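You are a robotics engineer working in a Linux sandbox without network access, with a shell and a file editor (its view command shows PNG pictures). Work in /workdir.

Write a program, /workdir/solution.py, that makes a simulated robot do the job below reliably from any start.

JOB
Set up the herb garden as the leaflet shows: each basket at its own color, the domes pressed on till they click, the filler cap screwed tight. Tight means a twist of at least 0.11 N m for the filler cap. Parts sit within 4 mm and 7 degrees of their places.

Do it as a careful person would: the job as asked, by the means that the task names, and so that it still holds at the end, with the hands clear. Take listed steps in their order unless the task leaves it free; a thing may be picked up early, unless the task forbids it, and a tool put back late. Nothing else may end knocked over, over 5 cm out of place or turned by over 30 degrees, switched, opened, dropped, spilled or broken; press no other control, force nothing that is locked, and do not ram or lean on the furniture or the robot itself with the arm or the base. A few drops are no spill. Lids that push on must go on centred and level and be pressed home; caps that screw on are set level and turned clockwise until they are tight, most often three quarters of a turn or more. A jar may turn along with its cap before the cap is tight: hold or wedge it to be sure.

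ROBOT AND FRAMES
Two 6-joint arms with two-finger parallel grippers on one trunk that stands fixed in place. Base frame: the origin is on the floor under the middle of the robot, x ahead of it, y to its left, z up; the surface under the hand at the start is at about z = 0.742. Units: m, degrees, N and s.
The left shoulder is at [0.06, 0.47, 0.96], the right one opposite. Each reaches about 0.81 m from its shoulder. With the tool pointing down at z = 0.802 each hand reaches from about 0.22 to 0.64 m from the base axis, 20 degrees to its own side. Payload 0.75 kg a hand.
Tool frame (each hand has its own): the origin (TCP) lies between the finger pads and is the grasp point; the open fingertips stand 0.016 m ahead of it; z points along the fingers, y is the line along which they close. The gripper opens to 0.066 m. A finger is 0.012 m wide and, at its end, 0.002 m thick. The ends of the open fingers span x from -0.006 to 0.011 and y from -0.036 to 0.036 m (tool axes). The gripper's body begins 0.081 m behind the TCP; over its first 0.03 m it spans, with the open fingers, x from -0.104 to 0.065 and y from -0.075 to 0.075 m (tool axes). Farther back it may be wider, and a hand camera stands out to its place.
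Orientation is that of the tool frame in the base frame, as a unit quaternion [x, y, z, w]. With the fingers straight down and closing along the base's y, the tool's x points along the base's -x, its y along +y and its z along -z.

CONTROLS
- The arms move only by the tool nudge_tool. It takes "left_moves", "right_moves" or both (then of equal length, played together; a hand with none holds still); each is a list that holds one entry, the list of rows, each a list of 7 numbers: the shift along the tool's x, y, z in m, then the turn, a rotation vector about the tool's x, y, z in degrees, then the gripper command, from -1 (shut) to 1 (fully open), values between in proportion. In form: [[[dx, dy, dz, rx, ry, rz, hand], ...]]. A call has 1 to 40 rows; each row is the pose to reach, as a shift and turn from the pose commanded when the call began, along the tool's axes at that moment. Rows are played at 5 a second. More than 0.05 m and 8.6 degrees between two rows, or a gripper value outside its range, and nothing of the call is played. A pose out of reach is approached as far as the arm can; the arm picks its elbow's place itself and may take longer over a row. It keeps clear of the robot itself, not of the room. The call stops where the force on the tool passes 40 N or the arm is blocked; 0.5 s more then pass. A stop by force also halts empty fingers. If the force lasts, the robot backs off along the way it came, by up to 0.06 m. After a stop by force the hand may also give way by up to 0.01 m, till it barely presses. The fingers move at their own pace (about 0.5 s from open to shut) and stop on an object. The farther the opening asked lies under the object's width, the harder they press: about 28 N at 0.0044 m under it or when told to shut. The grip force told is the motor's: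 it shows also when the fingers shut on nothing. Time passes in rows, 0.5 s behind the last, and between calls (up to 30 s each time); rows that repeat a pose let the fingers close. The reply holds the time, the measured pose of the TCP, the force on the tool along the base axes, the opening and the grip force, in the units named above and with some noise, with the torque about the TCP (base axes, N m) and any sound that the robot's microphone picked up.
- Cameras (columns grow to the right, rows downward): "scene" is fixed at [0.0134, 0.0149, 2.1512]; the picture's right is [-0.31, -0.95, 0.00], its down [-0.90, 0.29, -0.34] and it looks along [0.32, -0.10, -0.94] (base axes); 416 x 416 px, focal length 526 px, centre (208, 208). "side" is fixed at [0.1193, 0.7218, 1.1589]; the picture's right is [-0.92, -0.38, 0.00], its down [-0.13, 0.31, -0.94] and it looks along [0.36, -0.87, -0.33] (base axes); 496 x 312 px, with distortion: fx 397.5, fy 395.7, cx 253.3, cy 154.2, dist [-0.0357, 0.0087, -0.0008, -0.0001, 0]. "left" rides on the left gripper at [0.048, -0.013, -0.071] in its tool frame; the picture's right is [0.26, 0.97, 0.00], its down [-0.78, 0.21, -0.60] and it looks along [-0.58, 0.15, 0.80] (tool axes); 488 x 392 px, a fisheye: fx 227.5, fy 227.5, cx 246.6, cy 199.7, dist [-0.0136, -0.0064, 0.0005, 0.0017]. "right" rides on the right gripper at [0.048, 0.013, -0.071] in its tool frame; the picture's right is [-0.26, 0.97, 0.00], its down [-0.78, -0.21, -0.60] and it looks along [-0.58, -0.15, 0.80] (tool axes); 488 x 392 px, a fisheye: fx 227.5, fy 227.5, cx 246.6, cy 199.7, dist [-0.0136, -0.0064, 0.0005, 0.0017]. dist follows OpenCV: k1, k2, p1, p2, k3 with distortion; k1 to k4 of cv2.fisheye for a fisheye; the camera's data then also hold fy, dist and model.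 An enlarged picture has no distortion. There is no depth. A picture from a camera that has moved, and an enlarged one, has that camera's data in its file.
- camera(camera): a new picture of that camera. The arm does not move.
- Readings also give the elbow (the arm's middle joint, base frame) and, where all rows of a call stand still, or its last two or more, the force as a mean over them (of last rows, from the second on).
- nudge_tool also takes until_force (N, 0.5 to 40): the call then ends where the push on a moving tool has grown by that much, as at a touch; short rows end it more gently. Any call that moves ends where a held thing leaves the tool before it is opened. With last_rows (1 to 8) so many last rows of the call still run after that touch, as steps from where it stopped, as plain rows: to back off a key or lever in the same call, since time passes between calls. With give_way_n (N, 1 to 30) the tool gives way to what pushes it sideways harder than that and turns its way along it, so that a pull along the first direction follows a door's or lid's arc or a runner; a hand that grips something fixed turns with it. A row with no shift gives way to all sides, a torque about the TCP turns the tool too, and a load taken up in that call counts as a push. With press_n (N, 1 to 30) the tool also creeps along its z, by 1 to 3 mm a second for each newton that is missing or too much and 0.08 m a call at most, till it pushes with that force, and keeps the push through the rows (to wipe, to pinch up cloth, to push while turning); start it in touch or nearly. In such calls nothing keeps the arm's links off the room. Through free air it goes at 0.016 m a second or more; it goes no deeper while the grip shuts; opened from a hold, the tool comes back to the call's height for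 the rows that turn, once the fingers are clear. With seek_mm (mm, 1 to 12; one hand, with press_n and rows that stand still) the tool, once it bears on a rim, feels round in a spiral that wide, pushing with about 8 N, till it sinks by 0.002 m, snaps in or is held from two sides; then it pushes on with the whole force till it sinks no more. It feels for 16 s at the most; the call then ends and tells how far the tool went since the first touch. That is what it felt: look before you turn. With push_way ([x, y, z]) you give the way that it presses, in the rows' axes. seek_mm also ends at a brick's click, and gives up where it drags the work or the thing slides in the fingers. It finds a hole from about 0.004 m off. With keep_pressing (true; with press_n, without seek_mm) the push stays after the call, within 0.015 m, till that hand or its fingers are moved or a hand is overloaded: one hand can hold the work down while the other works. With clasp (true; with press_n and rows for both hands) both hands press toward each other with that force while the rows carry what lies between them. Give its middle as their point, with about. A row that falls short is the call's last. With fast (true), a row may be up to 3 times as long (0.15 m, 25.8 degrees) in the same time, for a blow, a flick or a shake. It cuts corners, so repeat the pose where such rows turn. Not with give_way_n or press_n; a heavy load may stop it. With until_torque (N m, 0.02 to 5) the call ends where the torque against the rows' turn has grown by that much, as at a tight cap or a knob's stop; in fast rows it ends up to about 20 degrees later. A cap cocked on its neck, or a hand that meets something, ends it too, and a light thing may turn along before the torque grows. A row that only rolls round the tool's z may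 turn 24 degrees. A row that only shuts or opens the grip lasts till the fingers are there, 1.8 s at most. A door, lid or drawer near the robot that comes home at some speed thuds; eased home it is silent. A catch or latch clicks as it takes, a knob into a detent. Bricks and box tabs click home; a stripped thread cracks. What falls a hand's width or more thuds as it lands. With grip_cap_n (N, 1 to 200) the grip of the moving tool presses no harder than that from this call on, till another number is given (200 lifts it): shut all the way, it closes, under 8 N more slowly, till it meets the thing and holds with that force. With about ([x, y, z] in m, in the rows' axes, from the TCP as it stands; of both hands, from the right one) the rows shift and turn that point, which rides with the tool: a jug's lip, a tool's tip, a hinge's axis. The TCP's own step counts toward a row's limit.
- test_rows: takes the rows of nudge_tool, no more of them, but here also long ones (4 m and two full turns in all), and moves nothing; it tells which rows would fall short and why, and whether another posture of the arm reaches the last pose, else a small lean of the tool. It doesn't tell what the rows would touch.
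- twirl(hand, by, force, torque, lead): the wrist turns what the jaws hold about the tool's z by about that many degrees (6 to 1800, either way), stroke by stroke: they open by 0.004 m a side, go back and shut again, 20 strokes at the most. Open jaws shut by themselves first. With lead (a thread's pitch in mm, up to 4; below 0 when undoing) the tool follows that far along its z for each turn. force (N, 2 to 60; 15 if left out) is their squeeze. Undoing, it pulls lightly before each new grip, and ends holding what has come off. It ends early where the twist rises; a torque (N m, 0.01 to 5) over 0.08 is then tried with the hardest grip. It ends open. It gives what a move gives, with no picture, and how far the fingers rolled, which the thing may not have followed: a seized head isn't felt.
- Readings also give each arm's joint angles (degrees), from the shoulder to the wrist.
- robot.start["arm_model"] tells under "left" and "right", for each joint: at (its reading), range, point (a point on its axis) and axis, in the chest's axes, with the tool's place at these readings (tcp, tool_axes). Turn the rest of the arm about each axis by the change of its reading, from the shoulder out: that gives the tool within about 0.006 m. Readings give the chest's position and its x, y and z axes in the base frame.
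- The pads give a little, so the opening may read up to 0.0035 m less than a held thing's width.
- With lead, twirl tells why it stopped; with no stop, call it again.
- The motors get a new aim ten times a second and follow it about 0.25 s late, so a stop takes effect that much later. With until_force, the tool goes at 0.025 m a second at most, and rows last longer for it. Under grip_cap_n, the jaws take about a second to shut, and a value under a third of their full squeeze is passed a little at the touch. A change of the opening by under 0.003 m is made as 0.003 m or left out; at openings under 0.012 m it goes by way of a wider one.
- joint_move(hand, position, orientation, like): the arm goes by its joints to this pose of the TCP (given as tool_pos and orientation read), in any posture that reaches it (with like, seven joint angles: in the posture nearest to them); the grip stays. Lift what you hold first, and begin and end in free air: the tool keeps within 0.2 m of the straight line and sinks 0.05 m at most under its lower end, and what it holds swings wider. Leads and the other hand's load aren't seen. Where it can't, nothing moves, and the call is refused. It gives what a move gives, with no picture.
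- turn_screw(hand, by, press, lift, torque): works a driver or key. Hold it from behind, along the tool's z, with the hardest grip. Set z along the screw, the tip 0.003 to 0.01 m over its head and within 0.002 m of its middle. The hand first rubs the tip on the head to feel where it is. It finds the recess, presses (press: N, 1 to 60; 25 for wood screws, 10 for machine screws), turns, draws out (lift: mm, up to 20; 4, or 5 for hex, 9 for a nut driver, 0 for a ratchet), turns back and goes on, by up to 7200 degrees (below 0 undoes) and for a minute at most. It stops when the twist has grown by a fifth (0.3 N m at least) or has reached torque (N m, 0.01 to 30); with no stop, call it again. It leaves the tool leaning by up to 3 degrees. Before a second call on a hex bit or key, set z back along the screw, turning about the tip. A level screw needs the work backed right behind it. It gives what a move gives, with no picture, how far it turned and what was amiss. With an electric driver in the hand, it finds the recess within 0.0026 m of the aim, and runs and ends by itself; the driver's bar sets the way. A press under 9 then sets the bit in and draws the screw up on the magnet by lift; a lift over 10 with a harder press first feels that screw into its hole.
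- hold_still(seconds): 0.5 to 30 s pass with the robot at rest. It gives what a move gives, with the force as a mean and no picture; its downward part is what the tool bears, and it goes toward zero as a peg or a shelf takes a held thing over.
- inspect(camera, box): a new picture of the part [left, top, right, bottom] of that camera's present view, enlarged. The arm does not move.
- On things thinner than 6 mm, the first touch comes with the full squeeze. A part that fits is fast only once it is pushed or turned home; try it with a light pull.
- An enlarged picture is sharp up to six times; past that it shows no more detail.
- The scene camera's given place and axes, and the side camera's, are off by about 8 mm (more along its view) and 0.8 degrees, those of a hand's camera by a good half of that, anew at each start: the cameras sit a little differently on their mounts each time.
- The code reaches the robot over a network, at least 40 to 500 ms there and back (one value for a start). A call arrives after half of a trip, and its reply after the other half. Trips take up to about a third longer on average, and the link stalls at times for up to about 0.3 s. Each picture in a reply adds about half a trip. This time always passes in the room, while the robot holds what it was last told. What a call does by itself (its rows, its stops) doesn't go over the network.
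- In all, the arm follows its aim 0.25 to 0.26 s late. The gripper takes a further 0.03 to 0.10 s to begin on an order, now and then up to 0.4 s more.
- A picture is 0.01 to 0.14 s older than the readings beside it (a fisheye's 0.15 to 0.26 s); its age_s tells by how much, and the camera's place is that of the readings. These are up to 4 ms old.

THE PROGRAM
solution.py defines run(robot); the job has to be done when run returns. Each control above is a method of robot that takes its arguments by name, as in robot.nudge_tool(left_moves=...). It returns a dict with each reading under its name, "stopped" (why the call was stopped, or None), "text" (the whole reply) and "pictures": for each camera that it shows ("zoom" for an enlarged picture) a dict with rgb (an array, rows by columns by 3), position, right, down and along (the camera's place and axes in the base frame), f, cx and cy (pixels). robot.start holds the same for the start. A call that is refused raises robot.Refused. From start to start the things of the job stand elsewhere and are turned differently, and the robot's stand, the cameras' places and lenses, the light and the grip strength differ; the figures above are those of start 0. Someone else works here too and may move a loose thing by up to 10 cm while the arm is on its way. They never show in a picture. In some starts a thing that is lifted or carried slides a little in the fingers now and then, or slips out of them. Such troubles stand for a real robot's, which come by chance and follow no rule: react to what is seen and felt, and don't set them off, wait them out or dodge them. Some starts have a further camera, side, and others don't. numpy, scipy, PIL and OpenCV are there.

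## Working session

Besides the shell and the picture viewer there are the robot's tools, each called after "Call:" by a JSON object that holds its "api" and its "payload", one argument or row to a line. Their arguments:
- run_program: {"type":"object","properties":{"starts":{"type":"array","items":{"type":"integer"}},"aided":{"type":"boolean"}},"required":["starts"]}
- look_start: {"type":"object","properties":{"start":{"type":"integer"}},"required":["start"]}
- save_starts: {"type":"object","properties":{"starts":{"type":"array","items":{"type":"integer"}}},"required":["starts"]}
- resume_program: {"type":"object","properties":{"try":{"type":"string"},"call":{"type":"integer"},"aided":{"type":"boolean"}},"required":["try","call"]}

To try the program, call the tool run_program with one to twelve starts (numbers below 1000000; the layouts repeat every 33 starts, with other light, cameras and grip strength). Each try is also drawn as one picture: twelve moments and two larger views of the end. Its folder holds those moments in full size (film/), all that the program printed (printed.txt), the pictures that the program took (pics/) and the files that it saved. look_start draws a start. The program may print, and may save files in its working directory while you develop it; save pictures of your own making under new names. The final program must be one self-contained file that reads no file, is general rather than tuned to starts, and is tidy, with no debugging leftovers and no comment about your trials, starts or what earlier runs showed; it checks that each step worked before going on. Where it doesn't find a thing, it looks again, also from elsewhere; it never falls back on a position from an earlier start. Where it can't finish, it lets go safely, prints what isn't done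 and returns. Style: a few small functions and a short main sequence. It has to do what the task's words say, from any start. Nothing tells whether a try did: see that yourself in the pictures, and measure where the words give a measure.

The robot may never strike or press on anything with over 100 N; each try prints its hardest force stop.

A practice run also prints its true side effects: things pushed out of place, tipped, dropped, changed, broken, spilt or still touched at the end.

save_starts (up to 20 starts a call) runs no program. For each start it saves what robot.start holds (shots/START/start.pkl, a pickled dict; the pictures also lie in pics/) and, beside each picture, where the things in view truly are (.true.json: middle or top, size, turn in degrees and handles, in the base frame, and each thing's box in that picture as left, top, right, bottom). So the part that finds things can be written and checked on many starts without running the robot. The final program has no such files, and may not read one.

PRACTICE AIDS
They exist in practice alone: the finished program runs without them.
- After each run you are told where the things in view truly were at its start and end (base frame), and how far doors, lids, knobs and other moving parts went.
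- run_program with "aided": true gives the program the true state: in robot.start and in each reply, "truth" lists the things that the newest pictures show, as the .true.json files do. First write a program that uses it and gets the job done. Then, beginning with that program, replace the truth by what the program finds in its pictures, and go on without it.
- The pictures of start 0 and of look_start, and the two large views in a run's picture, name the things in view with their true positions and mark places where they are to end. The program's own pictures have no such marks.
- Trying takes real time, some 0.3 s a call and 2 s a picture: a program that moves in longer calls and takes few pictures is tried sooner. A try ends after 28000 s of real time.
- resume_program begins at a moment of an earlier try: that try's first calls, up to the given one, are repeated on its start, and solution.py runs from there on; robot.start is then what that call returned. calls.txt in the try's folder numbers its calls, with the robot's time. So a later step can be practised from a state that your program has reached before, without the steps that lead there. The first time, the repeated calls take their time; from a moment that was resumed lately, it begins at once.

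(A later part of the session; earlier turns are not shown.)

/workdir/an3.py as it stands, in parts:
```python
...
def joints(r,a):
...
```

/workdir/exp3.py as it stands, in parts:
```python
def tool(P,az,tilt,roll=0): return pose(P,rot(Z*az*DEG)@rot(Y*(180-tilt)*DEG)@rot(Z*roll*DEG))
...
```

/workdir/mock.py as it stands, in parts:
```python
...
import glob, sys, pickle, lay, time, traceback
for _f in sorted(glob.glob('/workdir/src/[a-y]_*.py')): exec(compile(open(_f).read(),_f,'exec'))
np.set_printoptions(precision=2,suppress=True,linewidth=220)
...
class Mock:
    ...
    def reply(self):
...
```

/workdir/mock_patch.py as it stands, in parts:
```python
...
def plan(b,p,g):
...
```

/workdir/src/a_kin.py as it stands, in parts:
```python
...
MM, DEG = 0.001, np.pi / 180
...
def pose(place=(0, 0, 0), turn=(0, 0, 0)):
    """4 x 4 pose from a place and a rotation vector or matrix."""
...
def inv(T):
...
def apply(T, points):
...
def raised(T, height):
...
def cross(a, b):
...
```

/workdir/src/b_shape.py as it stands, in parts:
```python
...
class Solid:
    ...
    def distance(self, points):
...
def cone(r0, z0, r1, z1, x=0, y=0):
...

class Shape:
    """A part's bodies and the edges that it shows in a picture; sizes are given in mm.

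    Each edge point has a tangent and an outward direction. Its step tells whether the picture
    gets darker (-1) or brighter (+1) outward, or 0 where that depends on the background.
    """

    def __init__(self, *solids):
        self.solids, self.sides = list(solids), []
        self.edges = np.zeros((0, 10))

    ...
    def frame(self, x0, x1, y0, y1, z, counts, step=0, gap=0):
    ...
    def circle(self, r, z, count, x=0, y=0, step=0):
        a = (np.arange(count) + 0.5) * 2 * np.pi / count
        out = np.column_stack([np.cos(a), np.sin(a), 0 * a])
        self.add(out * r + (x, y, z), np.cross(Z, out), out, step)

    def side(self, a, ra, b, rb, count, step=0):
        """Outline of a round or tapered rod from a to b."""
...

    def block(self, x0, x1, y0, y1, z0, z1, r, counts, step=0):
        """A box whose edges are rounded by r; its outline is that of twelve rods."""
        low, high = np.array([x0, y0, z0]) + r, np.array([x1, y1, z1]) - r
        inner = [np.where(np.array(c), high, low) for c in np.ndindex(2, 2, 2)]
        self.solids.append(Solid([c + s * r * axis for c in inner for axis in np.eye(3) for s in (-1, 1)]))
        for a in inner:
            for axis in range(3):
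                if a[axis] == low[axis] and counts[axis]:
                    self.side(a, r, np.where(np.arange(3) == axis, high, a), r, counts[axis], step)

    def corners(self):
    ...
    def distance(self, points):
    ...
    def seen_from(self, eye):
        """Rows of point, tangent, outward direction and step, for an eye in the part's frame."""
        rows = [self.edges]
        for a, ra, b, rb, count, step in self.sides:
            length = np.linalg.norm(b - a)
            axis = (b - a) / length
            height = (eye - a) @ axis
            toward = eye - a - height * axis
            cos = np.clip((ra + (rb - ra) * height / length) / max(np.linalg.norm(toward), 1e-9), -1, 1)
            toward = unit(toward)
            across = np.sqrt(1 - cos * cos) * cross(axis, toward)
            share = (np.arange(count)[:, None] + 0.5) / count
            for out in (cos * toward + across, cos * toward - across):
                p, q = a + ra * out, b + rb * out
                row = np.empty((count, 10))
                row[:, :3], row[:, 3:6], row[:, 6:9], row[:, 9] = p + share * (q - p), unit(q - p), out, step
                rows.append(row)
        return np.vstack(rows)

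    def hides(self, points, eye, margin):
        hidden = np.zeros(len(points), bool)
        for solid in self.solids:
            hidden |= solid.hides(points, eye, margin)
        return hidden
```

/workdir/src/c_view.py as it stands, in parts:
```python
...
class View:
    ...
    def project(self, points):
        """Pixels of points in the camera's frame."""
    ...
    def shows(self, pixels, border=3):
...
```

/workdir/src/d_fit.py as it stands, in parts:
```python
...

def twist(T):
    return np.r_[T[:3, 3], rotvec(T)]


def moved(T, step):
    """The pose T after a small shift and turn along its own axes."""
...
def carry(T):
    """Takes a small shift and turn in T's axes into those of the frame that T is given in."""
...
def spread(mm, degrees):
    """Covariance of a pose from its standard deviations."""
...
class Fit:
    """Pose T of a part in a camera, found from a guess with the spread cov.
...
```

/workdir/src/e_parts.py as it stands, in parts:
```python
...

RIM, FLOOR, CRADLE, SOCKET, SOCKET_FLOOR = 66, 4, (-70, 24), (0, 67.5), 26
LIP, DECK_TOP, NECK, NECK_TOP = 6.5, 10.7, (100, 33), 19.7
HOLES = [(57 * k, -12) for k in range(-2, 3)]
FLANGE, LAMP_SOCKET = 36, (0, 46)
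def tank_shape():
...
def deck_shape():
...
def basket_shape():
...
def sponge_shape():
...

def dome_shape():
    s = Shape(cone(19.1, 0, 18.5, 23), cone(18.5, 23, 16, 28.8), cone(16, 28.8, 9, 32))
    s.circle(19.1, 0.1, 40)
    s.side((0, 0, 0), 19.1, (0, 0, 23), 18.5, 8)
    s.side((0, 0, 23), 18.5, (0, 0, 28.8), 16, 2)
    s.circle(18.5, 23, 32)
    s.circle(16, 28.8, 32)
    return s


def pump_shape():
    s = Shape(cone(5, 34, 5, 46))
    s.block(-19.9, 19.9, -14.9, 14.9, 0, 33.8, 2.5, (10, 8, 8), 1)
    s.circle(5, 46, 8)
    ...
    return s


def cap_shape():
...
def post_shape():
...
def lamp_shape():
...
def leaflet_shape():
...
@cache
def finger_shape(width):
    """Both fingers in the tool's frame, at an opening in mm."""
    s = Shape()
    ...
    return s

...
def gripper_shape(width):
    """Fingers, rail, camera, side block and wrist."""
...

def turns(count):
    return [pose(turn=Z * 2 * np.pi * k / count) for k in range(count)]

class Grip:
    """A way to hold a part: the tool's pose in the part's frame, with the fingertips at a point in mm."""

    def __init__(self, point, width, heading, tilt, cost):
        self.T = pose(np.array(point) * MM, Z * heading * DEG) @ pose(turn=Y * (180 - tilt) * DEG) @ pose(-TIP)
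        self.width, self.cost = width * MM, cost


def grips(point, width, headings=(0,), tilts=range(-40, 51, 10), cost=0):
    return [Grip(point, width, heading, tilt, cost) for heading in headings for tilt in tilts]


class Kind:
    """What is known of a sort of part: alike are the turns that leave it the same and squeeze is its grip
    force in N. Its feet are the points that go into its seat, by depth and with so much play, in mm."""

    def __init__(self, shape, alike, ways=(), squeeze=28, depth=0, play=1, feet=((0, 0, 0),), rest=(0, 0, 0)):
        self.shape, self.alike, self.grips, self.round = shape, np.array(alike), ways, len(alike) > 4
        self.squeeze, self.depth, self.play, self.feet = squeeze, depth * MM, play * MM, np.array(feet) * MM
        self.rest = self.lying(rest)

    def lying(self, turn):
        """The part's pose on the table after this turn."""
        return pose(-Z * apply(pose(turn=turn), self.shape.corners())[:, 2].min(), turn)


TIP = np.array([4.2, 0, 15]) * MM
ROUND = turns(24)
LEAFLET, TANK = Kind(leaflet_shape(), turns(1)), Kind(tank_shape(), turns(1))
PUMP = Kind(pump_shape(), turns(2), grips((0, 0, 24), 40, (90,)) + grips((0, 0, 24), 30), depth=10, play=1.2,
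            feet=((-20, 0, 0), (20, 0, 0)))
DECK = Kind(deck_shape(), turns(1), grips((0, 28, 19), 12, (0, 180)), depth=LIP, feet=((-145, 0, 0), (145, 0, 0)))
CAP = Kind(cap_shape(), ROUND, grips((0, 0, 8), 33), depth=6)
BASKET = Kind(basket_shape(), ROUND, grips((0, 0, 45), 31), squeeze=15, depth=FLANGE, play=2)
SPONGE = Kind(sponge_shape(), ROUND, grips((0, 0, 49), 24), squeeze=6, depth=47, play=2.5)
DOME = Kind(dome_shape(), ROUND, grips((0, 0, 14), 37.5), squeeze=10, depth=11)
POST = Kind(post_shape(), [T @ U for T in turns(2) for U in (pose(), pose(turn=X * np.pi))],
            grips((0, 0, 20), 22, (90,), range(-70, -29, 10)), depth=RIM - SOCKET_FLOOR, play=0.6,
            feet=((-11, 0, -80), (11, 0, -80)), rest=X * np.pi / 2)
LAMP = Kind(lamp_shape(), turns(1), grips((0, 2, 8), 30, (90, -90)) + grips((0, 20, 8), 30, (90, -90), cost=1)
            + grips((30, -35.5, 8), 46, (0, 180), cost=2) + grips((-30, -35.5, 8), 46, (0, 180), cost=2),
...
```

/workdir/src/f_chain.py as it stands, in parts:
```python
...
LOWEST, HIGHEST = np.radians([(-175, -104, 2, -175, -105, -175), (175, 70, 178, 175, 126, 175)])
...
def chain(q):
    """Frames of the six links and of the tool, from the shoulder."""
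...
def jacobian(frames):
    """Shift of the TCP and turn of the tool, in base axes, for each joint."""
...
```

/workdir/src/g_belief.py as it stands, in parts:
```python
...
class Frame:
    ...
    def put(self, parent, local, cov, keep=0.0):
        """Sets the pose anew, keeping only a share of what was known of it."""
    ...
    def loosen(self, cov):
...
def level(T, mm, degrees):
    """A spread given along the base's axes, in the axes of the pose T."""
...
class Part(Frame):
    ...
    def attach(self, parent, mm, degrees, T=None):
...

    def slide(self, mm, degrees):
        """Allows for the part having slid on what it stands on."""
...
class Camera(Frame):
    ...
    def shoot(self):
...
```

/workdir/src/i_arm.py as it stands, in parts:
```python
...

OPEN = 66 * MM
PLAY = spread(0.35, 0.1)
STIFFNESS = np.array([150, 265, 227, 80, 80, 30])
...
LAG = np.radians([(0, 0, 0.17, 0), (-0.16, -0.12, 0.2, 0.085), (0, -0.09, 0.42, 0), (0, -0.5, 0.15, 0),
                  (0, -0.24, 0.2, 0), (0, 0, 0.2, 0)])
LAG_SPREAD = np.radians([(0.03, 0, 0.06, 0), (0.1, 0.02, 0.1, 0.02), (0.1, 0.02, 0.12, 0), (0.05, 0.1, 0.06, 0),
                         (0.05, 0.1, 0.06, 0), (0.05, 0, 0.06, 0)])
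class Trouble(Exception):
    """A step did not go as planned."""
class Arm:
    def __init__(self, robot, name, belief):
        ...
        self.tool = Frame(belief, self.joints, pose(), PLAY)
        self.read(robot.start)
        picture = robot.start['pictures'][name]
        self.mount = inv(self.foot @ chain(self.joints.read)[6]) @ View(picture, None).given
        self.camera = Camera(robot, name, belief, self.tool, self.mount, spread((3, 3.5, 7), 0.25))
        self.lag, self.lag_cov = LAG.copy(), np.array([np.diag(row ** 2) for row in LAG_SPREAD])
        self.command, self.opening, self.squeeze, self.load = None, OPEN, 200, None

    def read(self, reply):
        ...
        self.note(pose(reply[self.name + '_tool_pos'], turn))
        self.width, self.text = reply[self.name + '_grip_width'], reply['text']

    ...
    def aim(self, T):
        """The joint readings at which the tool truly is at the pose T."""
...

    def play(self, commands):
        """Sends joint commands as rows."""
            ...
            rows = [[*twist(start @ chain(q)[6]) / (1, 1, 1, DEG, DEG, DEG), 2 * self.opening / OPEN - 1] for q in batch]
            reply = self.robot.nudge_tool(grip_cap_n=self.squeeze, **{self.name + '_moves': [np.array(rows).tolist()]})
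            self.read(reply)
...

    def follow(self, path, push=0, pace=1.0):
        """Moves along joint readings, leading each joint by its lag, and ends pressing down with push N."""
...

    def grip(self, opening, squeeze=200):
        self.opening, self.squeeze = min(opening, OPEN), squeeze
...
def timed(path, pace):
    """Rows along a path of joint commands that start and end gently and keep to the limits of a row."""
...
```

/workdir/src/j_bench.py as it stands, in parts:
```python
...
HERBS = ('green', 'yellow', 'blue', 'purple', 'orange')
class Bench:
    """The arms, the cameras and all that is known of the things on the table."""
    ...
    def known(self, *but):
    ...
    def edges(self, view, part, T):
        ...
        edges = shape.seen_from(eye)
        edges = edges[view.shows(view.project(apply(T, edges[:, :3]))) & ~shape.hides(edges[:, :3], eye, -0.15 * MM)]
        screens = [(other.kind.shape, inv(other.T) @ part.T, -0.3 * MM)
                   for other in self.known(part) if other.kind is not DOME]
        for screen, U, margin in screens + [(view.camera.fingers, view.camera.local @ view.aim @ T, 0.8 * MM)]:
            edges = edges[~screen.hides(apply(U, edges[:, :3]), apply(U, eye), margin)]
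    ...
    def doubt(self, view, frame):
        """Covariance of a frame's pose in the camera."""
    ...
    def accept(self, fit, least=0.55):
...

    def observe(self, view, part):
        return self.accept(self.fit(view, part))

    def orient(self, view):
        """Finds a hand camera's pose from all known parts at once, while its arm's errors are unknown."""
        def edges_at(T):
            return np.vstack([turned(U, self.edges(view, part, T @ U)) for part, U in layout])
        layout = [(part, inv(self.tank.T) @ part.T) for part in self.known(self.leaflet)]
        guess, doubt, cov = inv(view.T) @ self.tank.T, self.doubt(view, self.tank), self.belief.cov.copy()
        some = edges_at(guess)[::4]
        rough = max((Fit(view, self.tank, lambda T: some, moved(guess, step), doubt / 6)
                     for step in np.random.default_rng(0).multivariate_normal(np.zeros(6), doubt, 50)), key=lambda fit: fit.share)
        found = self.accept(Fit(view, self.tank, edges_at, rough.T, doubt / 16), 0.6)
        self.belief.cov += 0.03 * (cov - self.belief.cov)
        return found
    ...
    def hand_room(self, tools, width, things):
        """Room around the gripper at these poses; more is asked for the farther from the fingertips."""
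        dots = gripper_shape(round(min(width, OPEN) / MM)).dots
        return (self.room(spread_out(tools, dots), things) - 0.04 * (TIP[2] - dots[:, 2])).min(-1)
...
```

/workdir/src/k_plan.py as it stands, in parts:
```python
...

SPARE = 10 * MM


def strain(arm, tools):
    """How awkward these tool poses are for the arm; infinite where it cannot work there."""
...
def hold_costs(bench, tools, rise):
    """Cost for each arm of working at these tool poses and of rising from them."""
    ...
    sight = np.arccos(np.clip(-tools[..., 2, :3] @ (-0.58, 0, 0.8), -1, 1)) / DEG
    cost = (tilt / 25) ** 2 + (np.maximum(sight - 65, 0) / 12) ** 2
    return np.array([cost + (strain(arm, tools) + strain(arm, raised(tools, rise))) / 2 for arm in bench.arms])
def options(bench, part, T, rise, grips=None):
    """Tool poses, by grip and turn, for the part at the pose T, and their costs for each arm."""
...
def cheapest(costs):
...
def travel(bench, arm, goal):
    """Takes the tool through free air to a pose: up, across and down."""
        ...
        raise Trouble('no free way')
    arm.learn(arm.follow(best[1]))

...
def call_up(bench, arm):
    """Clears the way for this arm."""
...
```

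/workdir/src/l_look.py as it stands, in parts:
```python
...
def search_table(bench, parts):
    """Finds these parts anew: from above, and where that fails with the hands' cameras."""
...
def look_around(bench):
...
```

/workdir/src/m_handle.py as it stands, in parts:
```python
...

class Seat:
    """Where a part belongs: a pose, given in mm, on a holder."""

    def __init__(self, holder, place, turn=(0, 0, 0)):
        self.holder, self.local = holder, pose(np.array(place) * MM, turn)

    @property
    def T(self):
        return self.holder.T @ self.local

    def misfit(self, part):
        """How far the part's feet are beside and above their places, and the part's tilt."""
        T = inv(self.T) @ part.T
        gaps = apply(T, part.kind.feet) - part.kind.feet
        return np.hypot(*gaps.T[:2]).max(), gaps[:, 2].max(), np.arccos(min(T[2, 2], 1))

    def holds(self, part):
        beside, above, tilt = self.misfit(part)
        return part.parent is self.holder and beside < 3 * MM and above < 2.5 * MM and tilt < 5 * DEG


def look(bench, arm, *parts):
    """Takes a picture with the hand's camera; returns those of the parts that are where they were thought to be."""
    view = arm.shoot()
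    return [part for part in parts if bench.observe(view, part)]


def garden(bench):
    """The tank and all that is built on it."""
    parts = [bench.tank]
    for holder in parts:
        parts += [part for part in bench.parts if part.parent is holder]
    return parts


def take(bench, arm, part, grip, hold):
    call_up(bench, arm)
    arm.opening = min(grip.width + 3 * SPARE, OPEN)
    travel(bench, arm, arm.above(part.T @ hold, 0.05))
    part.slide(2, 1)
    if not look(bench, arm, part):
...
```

View /workdir/v/a.png

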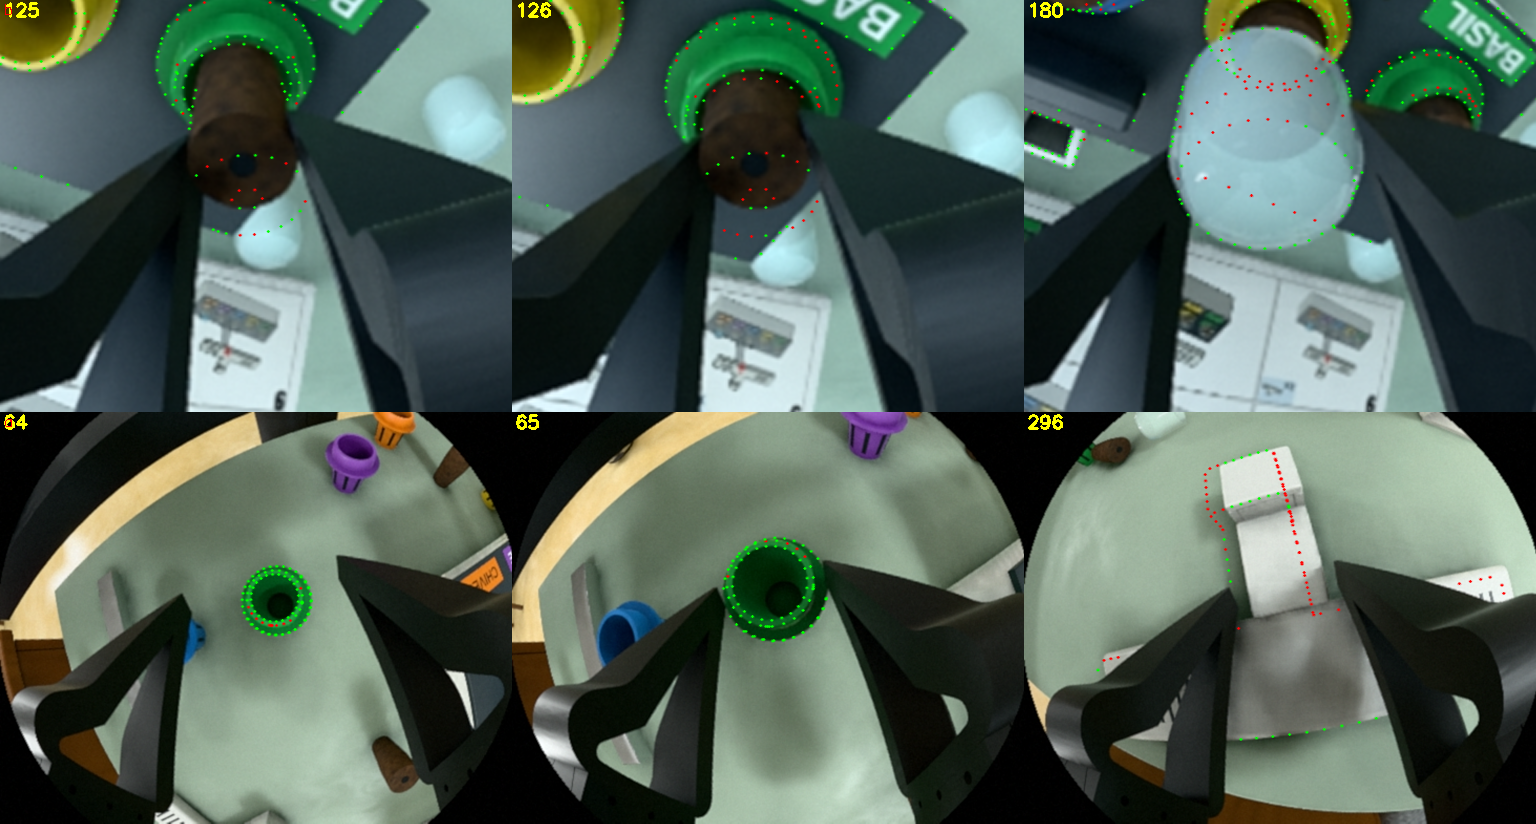

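```bash
cd /workdir && cat > ed.py <<'E'
class F:
    def __init__(s,name): s.p='/workdir/src/'+name+'.py'; s.s=open(s.p).read()
    def r(s,a,b):
        assert s.s.count(a)==1,(s.p,s.s.count(a),a); s.s=s.s.replace(a,b); open(s.p,'w').write(s.s); return s
    def between(s,a,b,new):
        i=s.s.index(a); j=s.s.index(b,i) if b else len(s.s); s.s=s.s[:i]+new+s.s[j:]; open(s.p,'w').write(s.s); return s
E
python3 - <<'E'
from ed import F
f=F('b_shape')
f.r('''    def __init__(self, *solids):
        self.solids, self.sides = list(solids), []
''','''    def __init__(self, *solids, clear=False):
        self.solids, self.clear, self.sides, self.shoulders = list(solids), clear, [], []
''')
f.r('''    def block(self''','''    def shoulder(self, radius, z, rounding, count):
        """Outline of the rounded upper edge of a round body."""
        self.shoulders.append((radius * MM, z * MM, rounding * MM, count))

    def block(self''')
f.r('''        a = (np.arange(count) + 0.5) * 2 * np.pi / count
        out = np.column_stack([np.cos(a), np.sin(a), 0 * a])
''','''        out = spokes(count)
''')
f.r('''class Shape:''','''def spokes(count):
    a = (np.arange(count) + 0.5) * 2 * np.pi / count
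    return np.column_stack([np.cos(a), np.sin(a), 0 * a])


class Shape:''')
f.r('''                rows.append(row)
''','''                rows.append(row)
        for radius, z, rounding, count in self.shoulders:
            out = spokes(count)
            ahead, up = out @ eye - radius, eye[2] - z
            rise = np.arctan2(up, ahead) - np.arccos(np.minimum(rounding / np.hypot(up, ahead), 1))
            normals = np.cos(rise)[:, None] * out + np.sin(rise)[:, None] * Z
            row = np.column_stack([radius * out + z * Z + rounding * normals, np.cross(Z, out), normals, 0 * rise])
            rows.append(row[(rise > 0) & (rise < np.pi / 2)])
''')
f=F('e_parts')
f.between("def dome_shape","def pump_shape",'''def dome_shape():
    s = Shape(cone(19.1, 0, 18.5, 23), cone(18.5, 23, 16, 28.8), cone(16, 28.8, 9, 32), clear=True)
    s.circle(19.1, 0.1, 40)
    s.side((0, 0, 0), 19.1, (0, 0, 23), 18.5, 8)
    s.shoulder(9.7, 22.8, 8.8, 40)
    return s


''')
f.r("RIM, FLOOR, CRADLE, SOCKET, SOCKET_FLOOR = 66, 4, (-70, 24), (0, 67.5), 26","RIM, FLOOR, CRADLE, SOCKET, SOCKET_FLOOR = 67, 6, (-70, 24), (0, 67.5), 30")
f.between("class Grip:",None,'''class Grip:
    """A way to hold a part: the tool's pose in the part's frame, with the fingertips at a point in mm.
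    Tilted fingers reach a little past that point."""

    def __init__(self, point, width, heading, tilt, cost):
        self.T = (pose(np.array(point) * MM, Z * heading * DEG) @ pose(4 * MM * np.sin(tilt * DEG) * X, Y * (180 - tilt) * DEG)
                  @ pose(-TIP))
        self.width, self.cost = width * MM, cost


def grips(point, width, headings=(0,), tilts=range(-40, 51, 10), cost=0):
    return [Grip(point, width, heading, tilt, cost) for heading in headings for tilt in tilts]


class Kind:
    """What is known of a sort of part: alike are the turns that leave it the same; its weight and the squeeze
    that it bears are in N. Its feet are the points that go into its seat, by depth and with so much play, in mm."""

    def __init__(self, shape, alike, ways=(), weight=0, squeeze=28, depth=0, play=1, feet=((0, 0, 0),), rest=(0, 0, 0)):
        self.shape, self.alike, self.round = shape, np.array(alike), len(alike) > 4
        self.weight, self.squeeze = weight, squeeze
        self.depth, self.play, self.feet = depth * MM, play * MM, np.array(feet) * MM
        self.grips = [grip for grip in ways if shape.distance(apply(grip.T, gripper_dots(grip.width + SPARE))).min() > MM]
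        self.rest = self.lying(rest)

    def lying(self, turn):
        """The part's pose on the table after this turn."""
        return pose(-Z * apply(pose(turn=turn), self.shape.corners())[:, 2].min(), turn)


ROUND = turns(24)
LEAFLET, TANK = Kind(leaflet_shape(), turns(1)), Kind(tank_shape(), turns(1))
PUMP = Kind(pump_shape(), turns(2), grips((0, 0, 24), 40, (90,)) + grips((0, 0, 24), 30), weight=0.6, depth=8, play=1.2,
            feet=((-20, 0, 0), (20, 0, 0)))
DECK = Kind(deck_shape(), turns(1), grips((0, 28, 19), 12, (0, 180)), weight=2.2, depth=LIP,
            feet=((-145, 0, 0), (145, 0, 0)))
CAP = Kind(cap_shape(), ROUND, grips((0, 0, 8), 33), squeeze=18, depth=3)
BASKET = Kind(basket_shape(), ROUND, grips((0, 0, 45), 31), squeeze=15, depth=FLANGE, play=2)
SPONGE = Kind(sponge_shape(), ROUND, grips((0, 0, 47), 24), squeeze=6, depth=47, play=2.5)
DOME = Kind(dome_shape(), ROUND, grips((0, 0, 14), 37.5), squeeze=10, depth=11, play=1.3)
POST = Kind(post_shape(), [T @ U for T in turns(2) for U in (pose(), pose(turn=X * np.pi))],
            grips((0, 0, 20), 22, (90,), range(-130, -29, 10)), weight=0.6, depth=36, play=0.6,
            feet=((-11, 0, -80), (11, 0, -80)), rest=X * np.pi / 2)
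LAMP = Kind(lamp_shape(), turns(1), grips((0, 0, 8), 30, (90, -90)) + grips((0, 18, 8), 30, (90, -90), cost=2)
            + grips((30, -35.5, 8), 46, (0, 180), cost=2) + grips((-30, -35.5, 8), 46, (0, 180), cost=2),
            weight=1.5, depth=25, play=0.6, feet=((-11, 46, 0), (11, 46, 0)))
''')
f.r('''@cache
def finger_shape''','''TIP, OPEN, SPARE = np.array([4.2, 0, 15]) * MM, 66 * MM, 10 * MM


@cache
def finger_shape''')
f.r('''def turns(count)''','''def gripper_dots(width):
    return gripper_shape(round(min(width, OPEN) / MM)).dots


def turns(count)''')
f=F('i_arm')
f.r("OPEN = 66 * MM\n","")
f.r("self.lag, self.lag_cov = LAG.copy(), np.array([np.diag(row ** 2) for row in LAG_SPREAD])","self.lag, self.lag_cov = LAG.T.flatten(), np.diag(LAG_SPREAD.T.flatten() ** 2)")
f.between("    def follow(","    def grip(",'''    def follow(self, path, pace, push=None):
        """Moves along joint readings, leading each joint by its lag. A move that may touch something
        is given a push: the force in N with which it ends pressing down."""
        commands, last = [self.command], self.joints.read
        for q in path:
            frames, way = chain(q), np.tanh((q - last) * len(path) / (0.05 * DEG))
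            give, load = jacobian(frames)[2] / STIFFNESS, weight(frames)
            terms = np.hstack([np.diag(term) for term in (np.ones(6), load, way, way * np.abs(load))])
            lead = terms @ self.lag + give * (self.load.kind.weight if self.load else 0)
            commands += [last + lead, q + lead]
            last = q
        self.play(timed(np.array(commands + [commands[-1] - (push or 0) * give]), pace))
        if push is None:
            self.learn(terms, np.abs(way) > 0.7, last - self.joints.read, np.linalg.norm(last - commands[0]))

    def learn(self, terms, driven, miss, stride):
        """Improves the lags from where a move through free air has ended."""
        back = np.linalg.pinv(jacobian(chain(self.joints.read)), 0.01)
        scatter = back @ spread((0.6, 0.6, 1), 0.12) @ back.T + (0.06 * DEG) ** 2 * np.eye(6)
        self.lag_cov[:6, :6] += min(0.05 + stride, 0.6) * scatter
        H = terms[driven]
        gain = self.lag_cov @ H.T @ np.linalg.inv(H @ self.lag_cov @ H.T + scatter[driven][:, driven])
        self.lag += gain @ np.clip(miss[driven], -DEG, DEG)
        self.lag_cov -= gain @ H @ self.lag_cov

    def line(self, T, push=None):
        start = self.tool.T
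        step = twist(inv(start) @ T)
        count = int(max(np.linalg.norm(step[:3]) / 0.012, np.linalg.norm(step[3:]) / 0.1)) + 1
        path = self.aim(np.array([moved(start, step * (k + 1) / count) for k in range(count)]))
        if not ((path > LOWEST) & (path < HIGHEST)).all():
            raise Trouble('it is out of reach')
        self.follow(path, 0.5, push)

    def rise(self, height):
        self.line(self.above(self.tool.T, height), push=0)

''')
f.r('''    def play(self, commands):''','''    def play(self, commands, **stops):''').r("grip_cap_n=self.squeeze, **{","grip_cap_n=self.squeeze, **stops, **{")
f.r("def follow(self, path, pace, push=None):","def follow(self, path, pace, push=None, **stops):").r("* give]), pace))","* give]), pace), **stops)")
f.r("self.width, self.text = reply[self.name + '_grip_width'], reply['text']","self.width, self.torque = reply[self.name + '_grip_width'], reply[self.name + '_torque']\n        self.clicks += 'click' in reply['text']")
f.r("        self.read(robot.start)\n","        self.command, self.opening, self.squeeze, self.load, self.clicks = None, OPEN, 200, None, 0\n        self.read(robot.start)\n")
f.r("        self.command, self.opening, self.squeeze, self.load = None, OPEN, 200, None\n","")
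f=F('k_plan')
f.r("SPARE = 10 * MM\n\n\n","").r("arm.learn(arm.follow(best[1]))","arm.follow(best[1], 1)")
f.r("cost = (tilt / 25) ** 2 + (np.maximum(sight - 65, 0) / 12) ** 2","cost = 6 * np.tanh((tilt / 50) ** 2) + (np.maximum(sight - 65, 0) / 12) ** 2")
f=F('j_bench')
f.r("gripper_shape(round(min(width, OPEN) / MM)).dots","gripper_dots(width)")
f.between("        edges = edges[view.shows(","        for screen, U",'''        edges = edges[view.shows(view.project(apply(T, edges[:, :3])))]
        screens = [(other.kind.shape, inv(other.T) @ view.T @ T, -0.3 * MM) for other in self.known(part)]
        screens += [] if shape.clear else [(shape, pose(), -0.15 * MM)]
''')
f.between("    def observe(","    def orient(",'''    def observe(self, view, part):
        """Follows a part in a picture. Where its outline fits poorly, it may have slid or been knocked."""
        fit = self.fit(view, part)
        if fit.count > 25 and fit.share < 0.8:
            other = wide_fit(view, part, lambda T: self.edges(view, part, T), self.doubt(view, part) + part.jolt(), 8)
            if other.count > 25 and other.share > max(fit.share + 0.1, 0.7):
                part.loosen(part.jolt())
                fit = other
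        return self.accept(fit)

''')
f.between("        guess, doubt, cov = inv(view.T) @ self.tank.T","        self.belief.cov += 0.03",'''        cov = self.belief.cov.copy()
        found = self.accept(wide_fit(view, self.tank, edges_at, self.doubt(view, self.tank), 50), 0.6)
''')
f=F('d_fit')
f.s+='''

def wide_fit(view, frame, edges_at, cov, tries):
    """The best fit from several starts within a spread that is too wide for one."""
    guess = inv(view.T) @ frame.T
    edges = edges_at(guess)
    fits = [Fit(view, frame, lambda T: edges[::len(edges) // 300 + 1], moved(guess, step), cov / 6)
            for step in np.random.default_rng(0).multivariate_normal(np.zeros(6), cov, tries)]
    return Fit(view, frame, edges_at, max(fits, key=lambda fit: fit.share).T, cov / 16)
'''
f.r("def twist","def twist")
f=F('g_belief')
f.r('''    def slide(self, mm, degrees):''','''    def jolt(self):
        """How the part may move unnoticed: by sliding on the table, in the fingers or in its seat."""
        if not self.parent.parent:
            return level(self.T, (5, 5, 0.2), (0.2, 0.2, 4))
        if isinstance(self.parent, Part):
            return spread((1.5, 1.5, 3), 3)
        A = carry(inv(self.local) @ pose(TIP))
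        return A @ spread((3, 0.5, 4), (4, 12, 4)) @ A.T

    def slide(self, mm, degrees):''')
f=F('m_handle')
f.between("class Seat:",None,'''class Seat:
    """Where a part belongs: a place on a holder. The part is let go so far above it, in mm."""

    def __init__(self, holder, place, above=0):
        self.holder, self.local, self.above = holder, pose(np.array(place) * MM), above * MM

    @property
    def T(self):
        return self.holder.T @ self.local

    def misfit(self, part):
        """How far the part's feet are beside and above their places, and the part's tilt."""
        T = inv(self.T) @ part.T
        gaps = apply(T, part.kind.feet) - part.kind.feet
        return np.hypot(*gaps.T[:2]).max(), gaps[:, 2].max(), np.arccos(min(T[2, 2], 1))

    def holds(self, part):
        beside, above, tilt = self.misfit(part)
        return part.parent is self.holder and beside < 3.5 * MM and above < 2.5 * MM + min(self.above, 2 * MM) and tilt < 6 * DEG


def look(bench, arm, *parts):
    """Takes a picture with the hand's camera; returns those of the parts that it finds there."""
    view = arm.shoot()
    return [part for part in parts if bench.observe(view, part)]


def garden(bench):
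    """The tank and all that is built on it."""
    parts = [bench.tank]
    for holder in parts:
        parts += [part for part in bench.parts if part.parent is holder]
    return parts


def reach_for(bench, arm, part, hold, width):
    """Brings the open fingers to both sides of a part."""
    call_up(bench, arm)
    arm.opening = min(width + 3 * SPARE, OPEN)
    travel(bench, arm, arm.above(part.T @ hold, 0.05))
    if not look(bench, arm, part):
        raise Trouble('it is not where it was')
    arm.opening = min(width + SPARE, OPEN)
    arm.line(raised(part.T @ hold, 0.025))
    for _ in range(3):
        arm.line(part.T @ hold, push=0)
        if not look(bench, arm, part):
            break
        if (np.abs(apply(inv(arm.tool.T) @ part.T @ hold, TIP) - TIP) < 1.8 * MM).all():
            return
    if np.linalg.norm(apply(inv(arm.tool.T) @ part.T @ hold, TIP) - TIP) > 3.5 * MM or not look(bench, arm, part):
        raise Trouble('it is not between the fingers')


def take(bench, arm, part, grip, hold):
    part.slide(1.5, 1)
    reach_for(bench, arm, part, hold, grip.width)
    arm.grip(0, part.kind.squeeze)
    if abs(arm.width - grip.width) > 7 * MM:
        raise Trouble('the fingers did not close on it')
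    arm.load = part
    part.attach(arm.tool, 1.5, 3)
    arm.rise(0.04)
    watch(bench, arm)


def watch(bench, arm):
    """Looks at the garden and at the part in the hand, which may have slid; returns what is seen."""
    arm.load.loosen(arm.load.jolt() / 50)
    bench.tank.slide(0.3, 0.1)
    seen = look(bench, arm, arm.load, *garden(bench))
    if arm.width < 6 * MM:
        raise Trouble('it slipped out of the hand')
    return seen


def lower(bench, arm, seat, height, push=None):
    arm.line(raised(seat.T, height) @ inv(arm.load.local), push)
    watch(bench, arm)
    return seat.misfit(arm.load)


def bring(bench, arm, grip, seat):
    """Carries the part over its seat, turned the way that suits the arm best."""
    part = arm.load
    costs = options(bench, part, seat.T, part.kind.depth + 0.01, [grip])[1][bench.arms.index(arm), 0]
    nominal = inv(part.kind.alike[costs.argmin()] @ grip.T)
    part.attach(arm.tool, 1, 1.5, arm.tool.T @ max(part.local @ part.kind.alike, key=lambda T: (T * nominal).sum()))
    travel(bench, arm, arm.above(seat.T @ inv(part.local), part.kind.depth + 0.025))
    seen = watch(bench, arm)
    if part not in seen:
        raise Trouble('it does not show in the hand')
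    if len(seen) < 2:
        raise Trouble('its place does not show')


def insert(bench, arm, seat):
    """Lines the part up just over its seat, tries whether it goes in, and lowers it home."""
    depth, play = arm.load.kind.depth, arm.load.kind.play
    for _ in range(8):
        for _ in range(3):
            if lower(bench, arm, seat, depth + 4 * MM)[0] < play:
                break
        if lower(bench, arm, seat, max(depth - 6 * MM, -MM), 0)[1] < max(depth - 3 * MM, 1.5 * MM):
            break
    else:
        raise Trouble('it does not go in')
    for push in range(6):
        above = seat.misfit(arm.load)[1]
        if above < seat.above + 2 * MM:
            return
        lower(bench, arm, seat, max(above - 25 * play, seat.above), push)


def release(bench, arm, holder):
    """Lets go, draws the hand back and tells whether the part is seen where it was put."""
    part, arm.load = arm.load, None
    part.attach(holder, (1.5, 1.5, 3), 3)
    arm.grip(arm.width + SPARE)
    arm.rise(0.04)
    return part in look(bench, arm, *dict.fromkeys(garden(bench) + [part]))


def set_down(bench, arm, T):
    part = arm.load
    costs = hold_costs(bench, T @ part.kind.alike @ inv(part.local), 0.03)[bench.arms.index(arm)]
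    T = T @ part.kind.alike[costs.argmin()]
    travel(bench, arm, arm.above(T @ inv(part.local), 0.025))
    watch(bench, arm)
    arm.line(raised(T, -MM) @ inv(part.local), push=0)
    release(bench, arm, bench.table)


def recover(bench, part, seat):
    """Frees the hands and finds the part again."""
    for arm in bench.arms:
        if arm.tool.T[2, 3] < 1.03:
            arm.load = None
            arm.grip(arm.width + SPARE)
            arm.rise(0.05)
    search_table(bench, [part])


def place(bench, part, seat):
    """Brings a part to its seat, by way of the table where one grip will not do."""
    for _ in range(5):
        try:
            if not part.parent or seat.holds(part):
                break
            arm, grip, hold, stopover = plan(bench, part, seat.T)
            take(bench, arm, part, grip, hold)
            if stopover is not None:
                set_down(bench, arm, stopover)
                continue
            bring(bench, arm, grip, seat)
            insert(bench, arm, seat)
            if not release(bench, arm, seat.holder):
                raise Trouble('it does not show in its place')
        except Trouble as trouble:
            print(f'{part.name}: {trouble}')
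            recover(bench, part, seat)
    return seat.holds(part)
''')
E
cat > src/n_finish.py <<'E'


# ---------------------------------------------------------------- screwing and pressing

PITCH, TIGHT = 3 * MM, 0.17


def best_stroke(bench, cap):
    """The arm and the holds on the cap, in clockwise order, of the longest easy stroke."""
    tools, costs = options(bench, cap, cap.T, 0.02)
    best = (0, None, None)
    for a, g, first in np.ndindex(costs.shape):
        order = (first - np.arange(16)) % len(ROUND)
        smooth = np.abs(np.diff(bench.arms[a].aim(tools[g, order]), axis=0)).max(1) < 35 * DEG
        count = np.cumprod((costs[a, g, order] < costs.min() + 5) & np.r_[True, smooth]).sum()
        if count > 1:
            merit = (count - 1) / (3 + costs[a, g, order[:count]].mean())
            best = max(best, (merit, bench.arms[a], inv(cap.T) @ tools[g, order[:count]]), key=lambda entry: entry[0])
    if not best[0]:
        raise Trouble('no arm can turn it')
    return best[1:]


def turn_cap(arm, cap, holds):
    """One stroke; tells whether the cap's twist has ended it."""
    arm.grip(0, cap.kind.squeeze)
    try:
        arm.follow(arm.aim(np.array([raised(cap.T @ hold, -k * PITCH / len(ROUND)) for k, hold in enumerate(holds)]))[1:],
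                   0.7, push=0, until_torque=TIGHT)
        return False
    except Trouble as trouble:
        return 'torque' in str(trouble)
    finally:
        arm.grip(arm.width + SPARE)


def screw(bench, cap):
    """Turns the cap, stroke by stroke, till it is down on the deck and has twice withstood the twist."""
    arm, holds = best_stroke(bench, cap)
    reach_for(bench, arm, cap, holds[0], cap.kind.grips[0].width)
    stops = 0
    for _ in range(5 * len(ROUND) // (len(holds) - 1) + 3):
        stops = stops + 1 if turn_cap(arm, cap, holds) else 0
        back = np.argmax([(cap.T @ hold * arm.tool.T).sum() for hold in holds])
        arm.follow(arm.aim(cap.T @ holds[back::-1]), 1, push=0)
        bench.tank.slide(1.5, 0.7)
        cap.loosen(spread((0.3, 0.3, 1), 0.5))
        if cap not in look(bench, arm, *garden(bench)):
            raise Trouble('it does not show on the neck')
        if stops >= 2 and cap.local[2, 3] < (DECK_TOP + 3) * MM:
            arm.rise(0.04)
            return True
        arm.line(cap.T @ holds[0], push=0)
    arm.rise(0.04)
    return False


def press(bench, dome):
    """Presses on the dome's top with the shut fingers, harder and harder till it clicks."""
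    tools, costs = options(bench, dome, dome.T, 0.02, [Grip((0, 0, 33), 0, 0, tilt, 0) for tilt in range(-30, 51, 10)])
    a, g, k = cheapest(costs)
    arm, hold = bench.arms[a], inv(dome.T) @ tools[g, k]
    tips = apply(hold, gripper_dots(0))
    hold[:3, 3] += 32 * MM * Z - tips[tips[:, 2] < tips[:, 2].min() + 0.5 * MM].mean(0)
    call_up(bench, arm)
    travel(bench, arm, arm.above(dome.T @ hold, 0.02))
    if dome not in look(bench, arm, *garden(bench)):
        raise Trouble('it does not show on the basket')
    arm.opening, clicks = 3 * MM, arm.clicks
    arm.line(raised(dome.T @ hold, 5 * MM))
    for push in (2, 8, 14, 20, 26, 32):
        arm.line(dome.T @ hold if push == 2 else arm.tool.T, push)
        if arm.clicks > clicks:
            break
    arm.rise(0.02)
    arm.opening = OPEN
    arm.rise(0.02)
    dome.loosen(spread((0.5, 0.5, 2), 2))
    look(bench, arm, *garden(bench))
    return arm.clicks > clicks
E
cat > src/y_main.py <<'E'


# ---------------------------------------------------------------- the job

def left_to_right(parts):
    return sorted(parts, key=lambda part: -part.T[1, 3])


def steps(bench):
    """Each part with its seat and the way that it is fastened, in the leaflet's order."""
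    yield bench.pump, Seat(bench.tank, (*CRADLE, FLOOR)), None
    yield bench.deck, Seat(bench.tank, (0, 0, RIM - LIP)), None
    yield bench.cap, Seat(bench.deck, (*NECK, NECK_TOP - 3)), screw
    for colour, hole in zip(HERBS, HOLES):
        yield bench.baskets[colour], Seat(bench.deck, (*hole, DECK_TOP - FLANGE)), None
    baskets = left_to_right(bench.baskets.values())
    for sponge, basket in zip(left_to_right(bench.sponges), baskets):
        yield sponge, Seat(basket, (0, 0, 3), above=5), None
    for dome, basket in zip(left_to_right(bench.domes), baskets):
        yield dome, Seat(basket, (0, 0, 39), above=2), press
    yield bench.post, Seat(bench.tank, (*SOCKET, SOCKET_FLOOR + 80)), None
    yield bench.lamp, Seat(bench.post, (0, -LAMP_SOCKET[1], 80 - LAMP.depth / MM)), None


def run(robot):
    bench = Bench(robot)
    look_around(bench)
    for part, seat, fasten in steps(bench):
        if place(bench, part, seat) and fasten:
            fasten(bench, part)
    call_up(bench, None)
E
cat >> mock_patch.py <<'E'
def recover(b,p,s): p.attach(s.holder,1,1,s.T); [setattr(a,'load',None) for a in b.arms]
_bs=best_stroke
def best_stroke(b,c):
    r=_bs(b,c); T=c.T@r[1][0]; print('STROKE %s%.0f x%d'%(r[0].name[0].upper(),np.arctan2(-T[2,0],-T[2,2])/DEG,15*len(r[1])-15),end='|'); return r
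_tc=turn_cap
def turn_cap(a,c,h): _tc(a,c,h); c.local[2,3]=max(c.local[2,3]-(len(h)-1)*MM/8,.0107); return c.local[2,3]<.0108
E
python3 mock.py 0 1 3 11 2>&1 | cut -c1-500
```

```text
pump R-10|deck L0 STOP[0.27 0.1 ]|deck R20|fill R0|STROKE R0 x225|gree R-10|yell R0|blue R0|purp R0|oran R0|spon R10|spon R20|spon R20|spon R20|spon R20|spon R10|spon R10|spon R10|spon R10|spon R10|spon R0|spon R0|spon R0|spon R0|spon R0|spon R0|spon R0|spon R0|spon R0|spon R0|spon R0|spon R0|spon R0|spon R0|spon R0|dome L-30|dome: no free way
dome L0 STOP[0.32 0.  ]|dome R-0|dome L-10 STOP[0.29 0.03]|dome R-0|dome L0 STOP[0.32 0.  ]|dome R-0|dome L10 STOP[ 0.34 -0.02]|dome R-0|post R0 STOP[0.32 0.03]|post R20|lamp R-10|layout 0 t 1459 calls 592 pics 370 cpu 18
pump R10 STOP[0.27 0.05]|pump L10|deck L-20|fill R0|STROKE R-0 x225|gree R0 STOP[0.27 0.03]|gree L-0|yell L0|blue R20|purp R10|oran R0|spon L0|spon L0|spon L0|spon L0|spon L0|spon L10|spon L10|spon L10|spon L10|spon L10|spon R40|spon L20|spon L20|spon L20|spon L20|spon R10|spon R10|spon R10|spon R10|spon R10|spon R0|spon R0|spon R-0|spon R0|spon R-0|dome L0|dome L0|dome L10|dome L20|dome L0 STOP[0.32 0.  ]|dome R-0|post R30|lamp R0 STOP[ 0.32 -0.12]|lamp L20|layout 1 t 1450 calls 586 pics 367 cp
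pump R0|deck L-30|deck: no free way
fill R30|STROKE L-0 x225|gree R0|yell R10|blue R20|purp R-30|oran R0 STOP[0.32 0.  ]|oran L10|spon L10|spon L10|spon L10|spon L10|spon L10|spon R30|spon L20|spon L20|spon L20|spon L20|spon R20|spon R20|spon R20|spon R20|spon R20|spon R10|spon R10|spon R10|spon R10|spon R10|spon R0|spon R-0|spon R0|spon R-0|spon R0|dome L-10|dome L20|dome L30|dome L0 STOP[0.34 0.03]|dome R10|dome L0 STOP[0.32 0.  ]|dome R-0|post R-40|lamp R-20|layout 3 t 1445 calls 568 pics 354 cpu 15
pump R0 STOP[ 0.27 -0.02]|pump L0|deck L-20|fill R-40|STROKE L40 x75|gree R0 STOP[ 0.27 -0.02]|gree L-0|yell L0|blue R0 STOP[ 0.37 -0.02]|blue L10|purp L20|oran R-30|spon L0|spon L0|spon L0|spon L0|spon L0|spon R20 STOP[0.39 0.05]|spon L0|spon L0|spon L0|spon L0|spon R30 STOP[0.37 0.1 ]|spon L10|spon L10|spon L10|spon L10|spon L30|spon L20|spon L20|spon L20|spon L20|spon R-30|sponge: no free way
dome L0|dome L0|dome L10|dome L20|dome L30|post R0 STOP[ 0.29 -0.15]|post L30|lamp R-20 STOP[ 0.34 -0.07]|lamp L10|layout 11 t 1435 calls 565 pics 333 cpu 17
```

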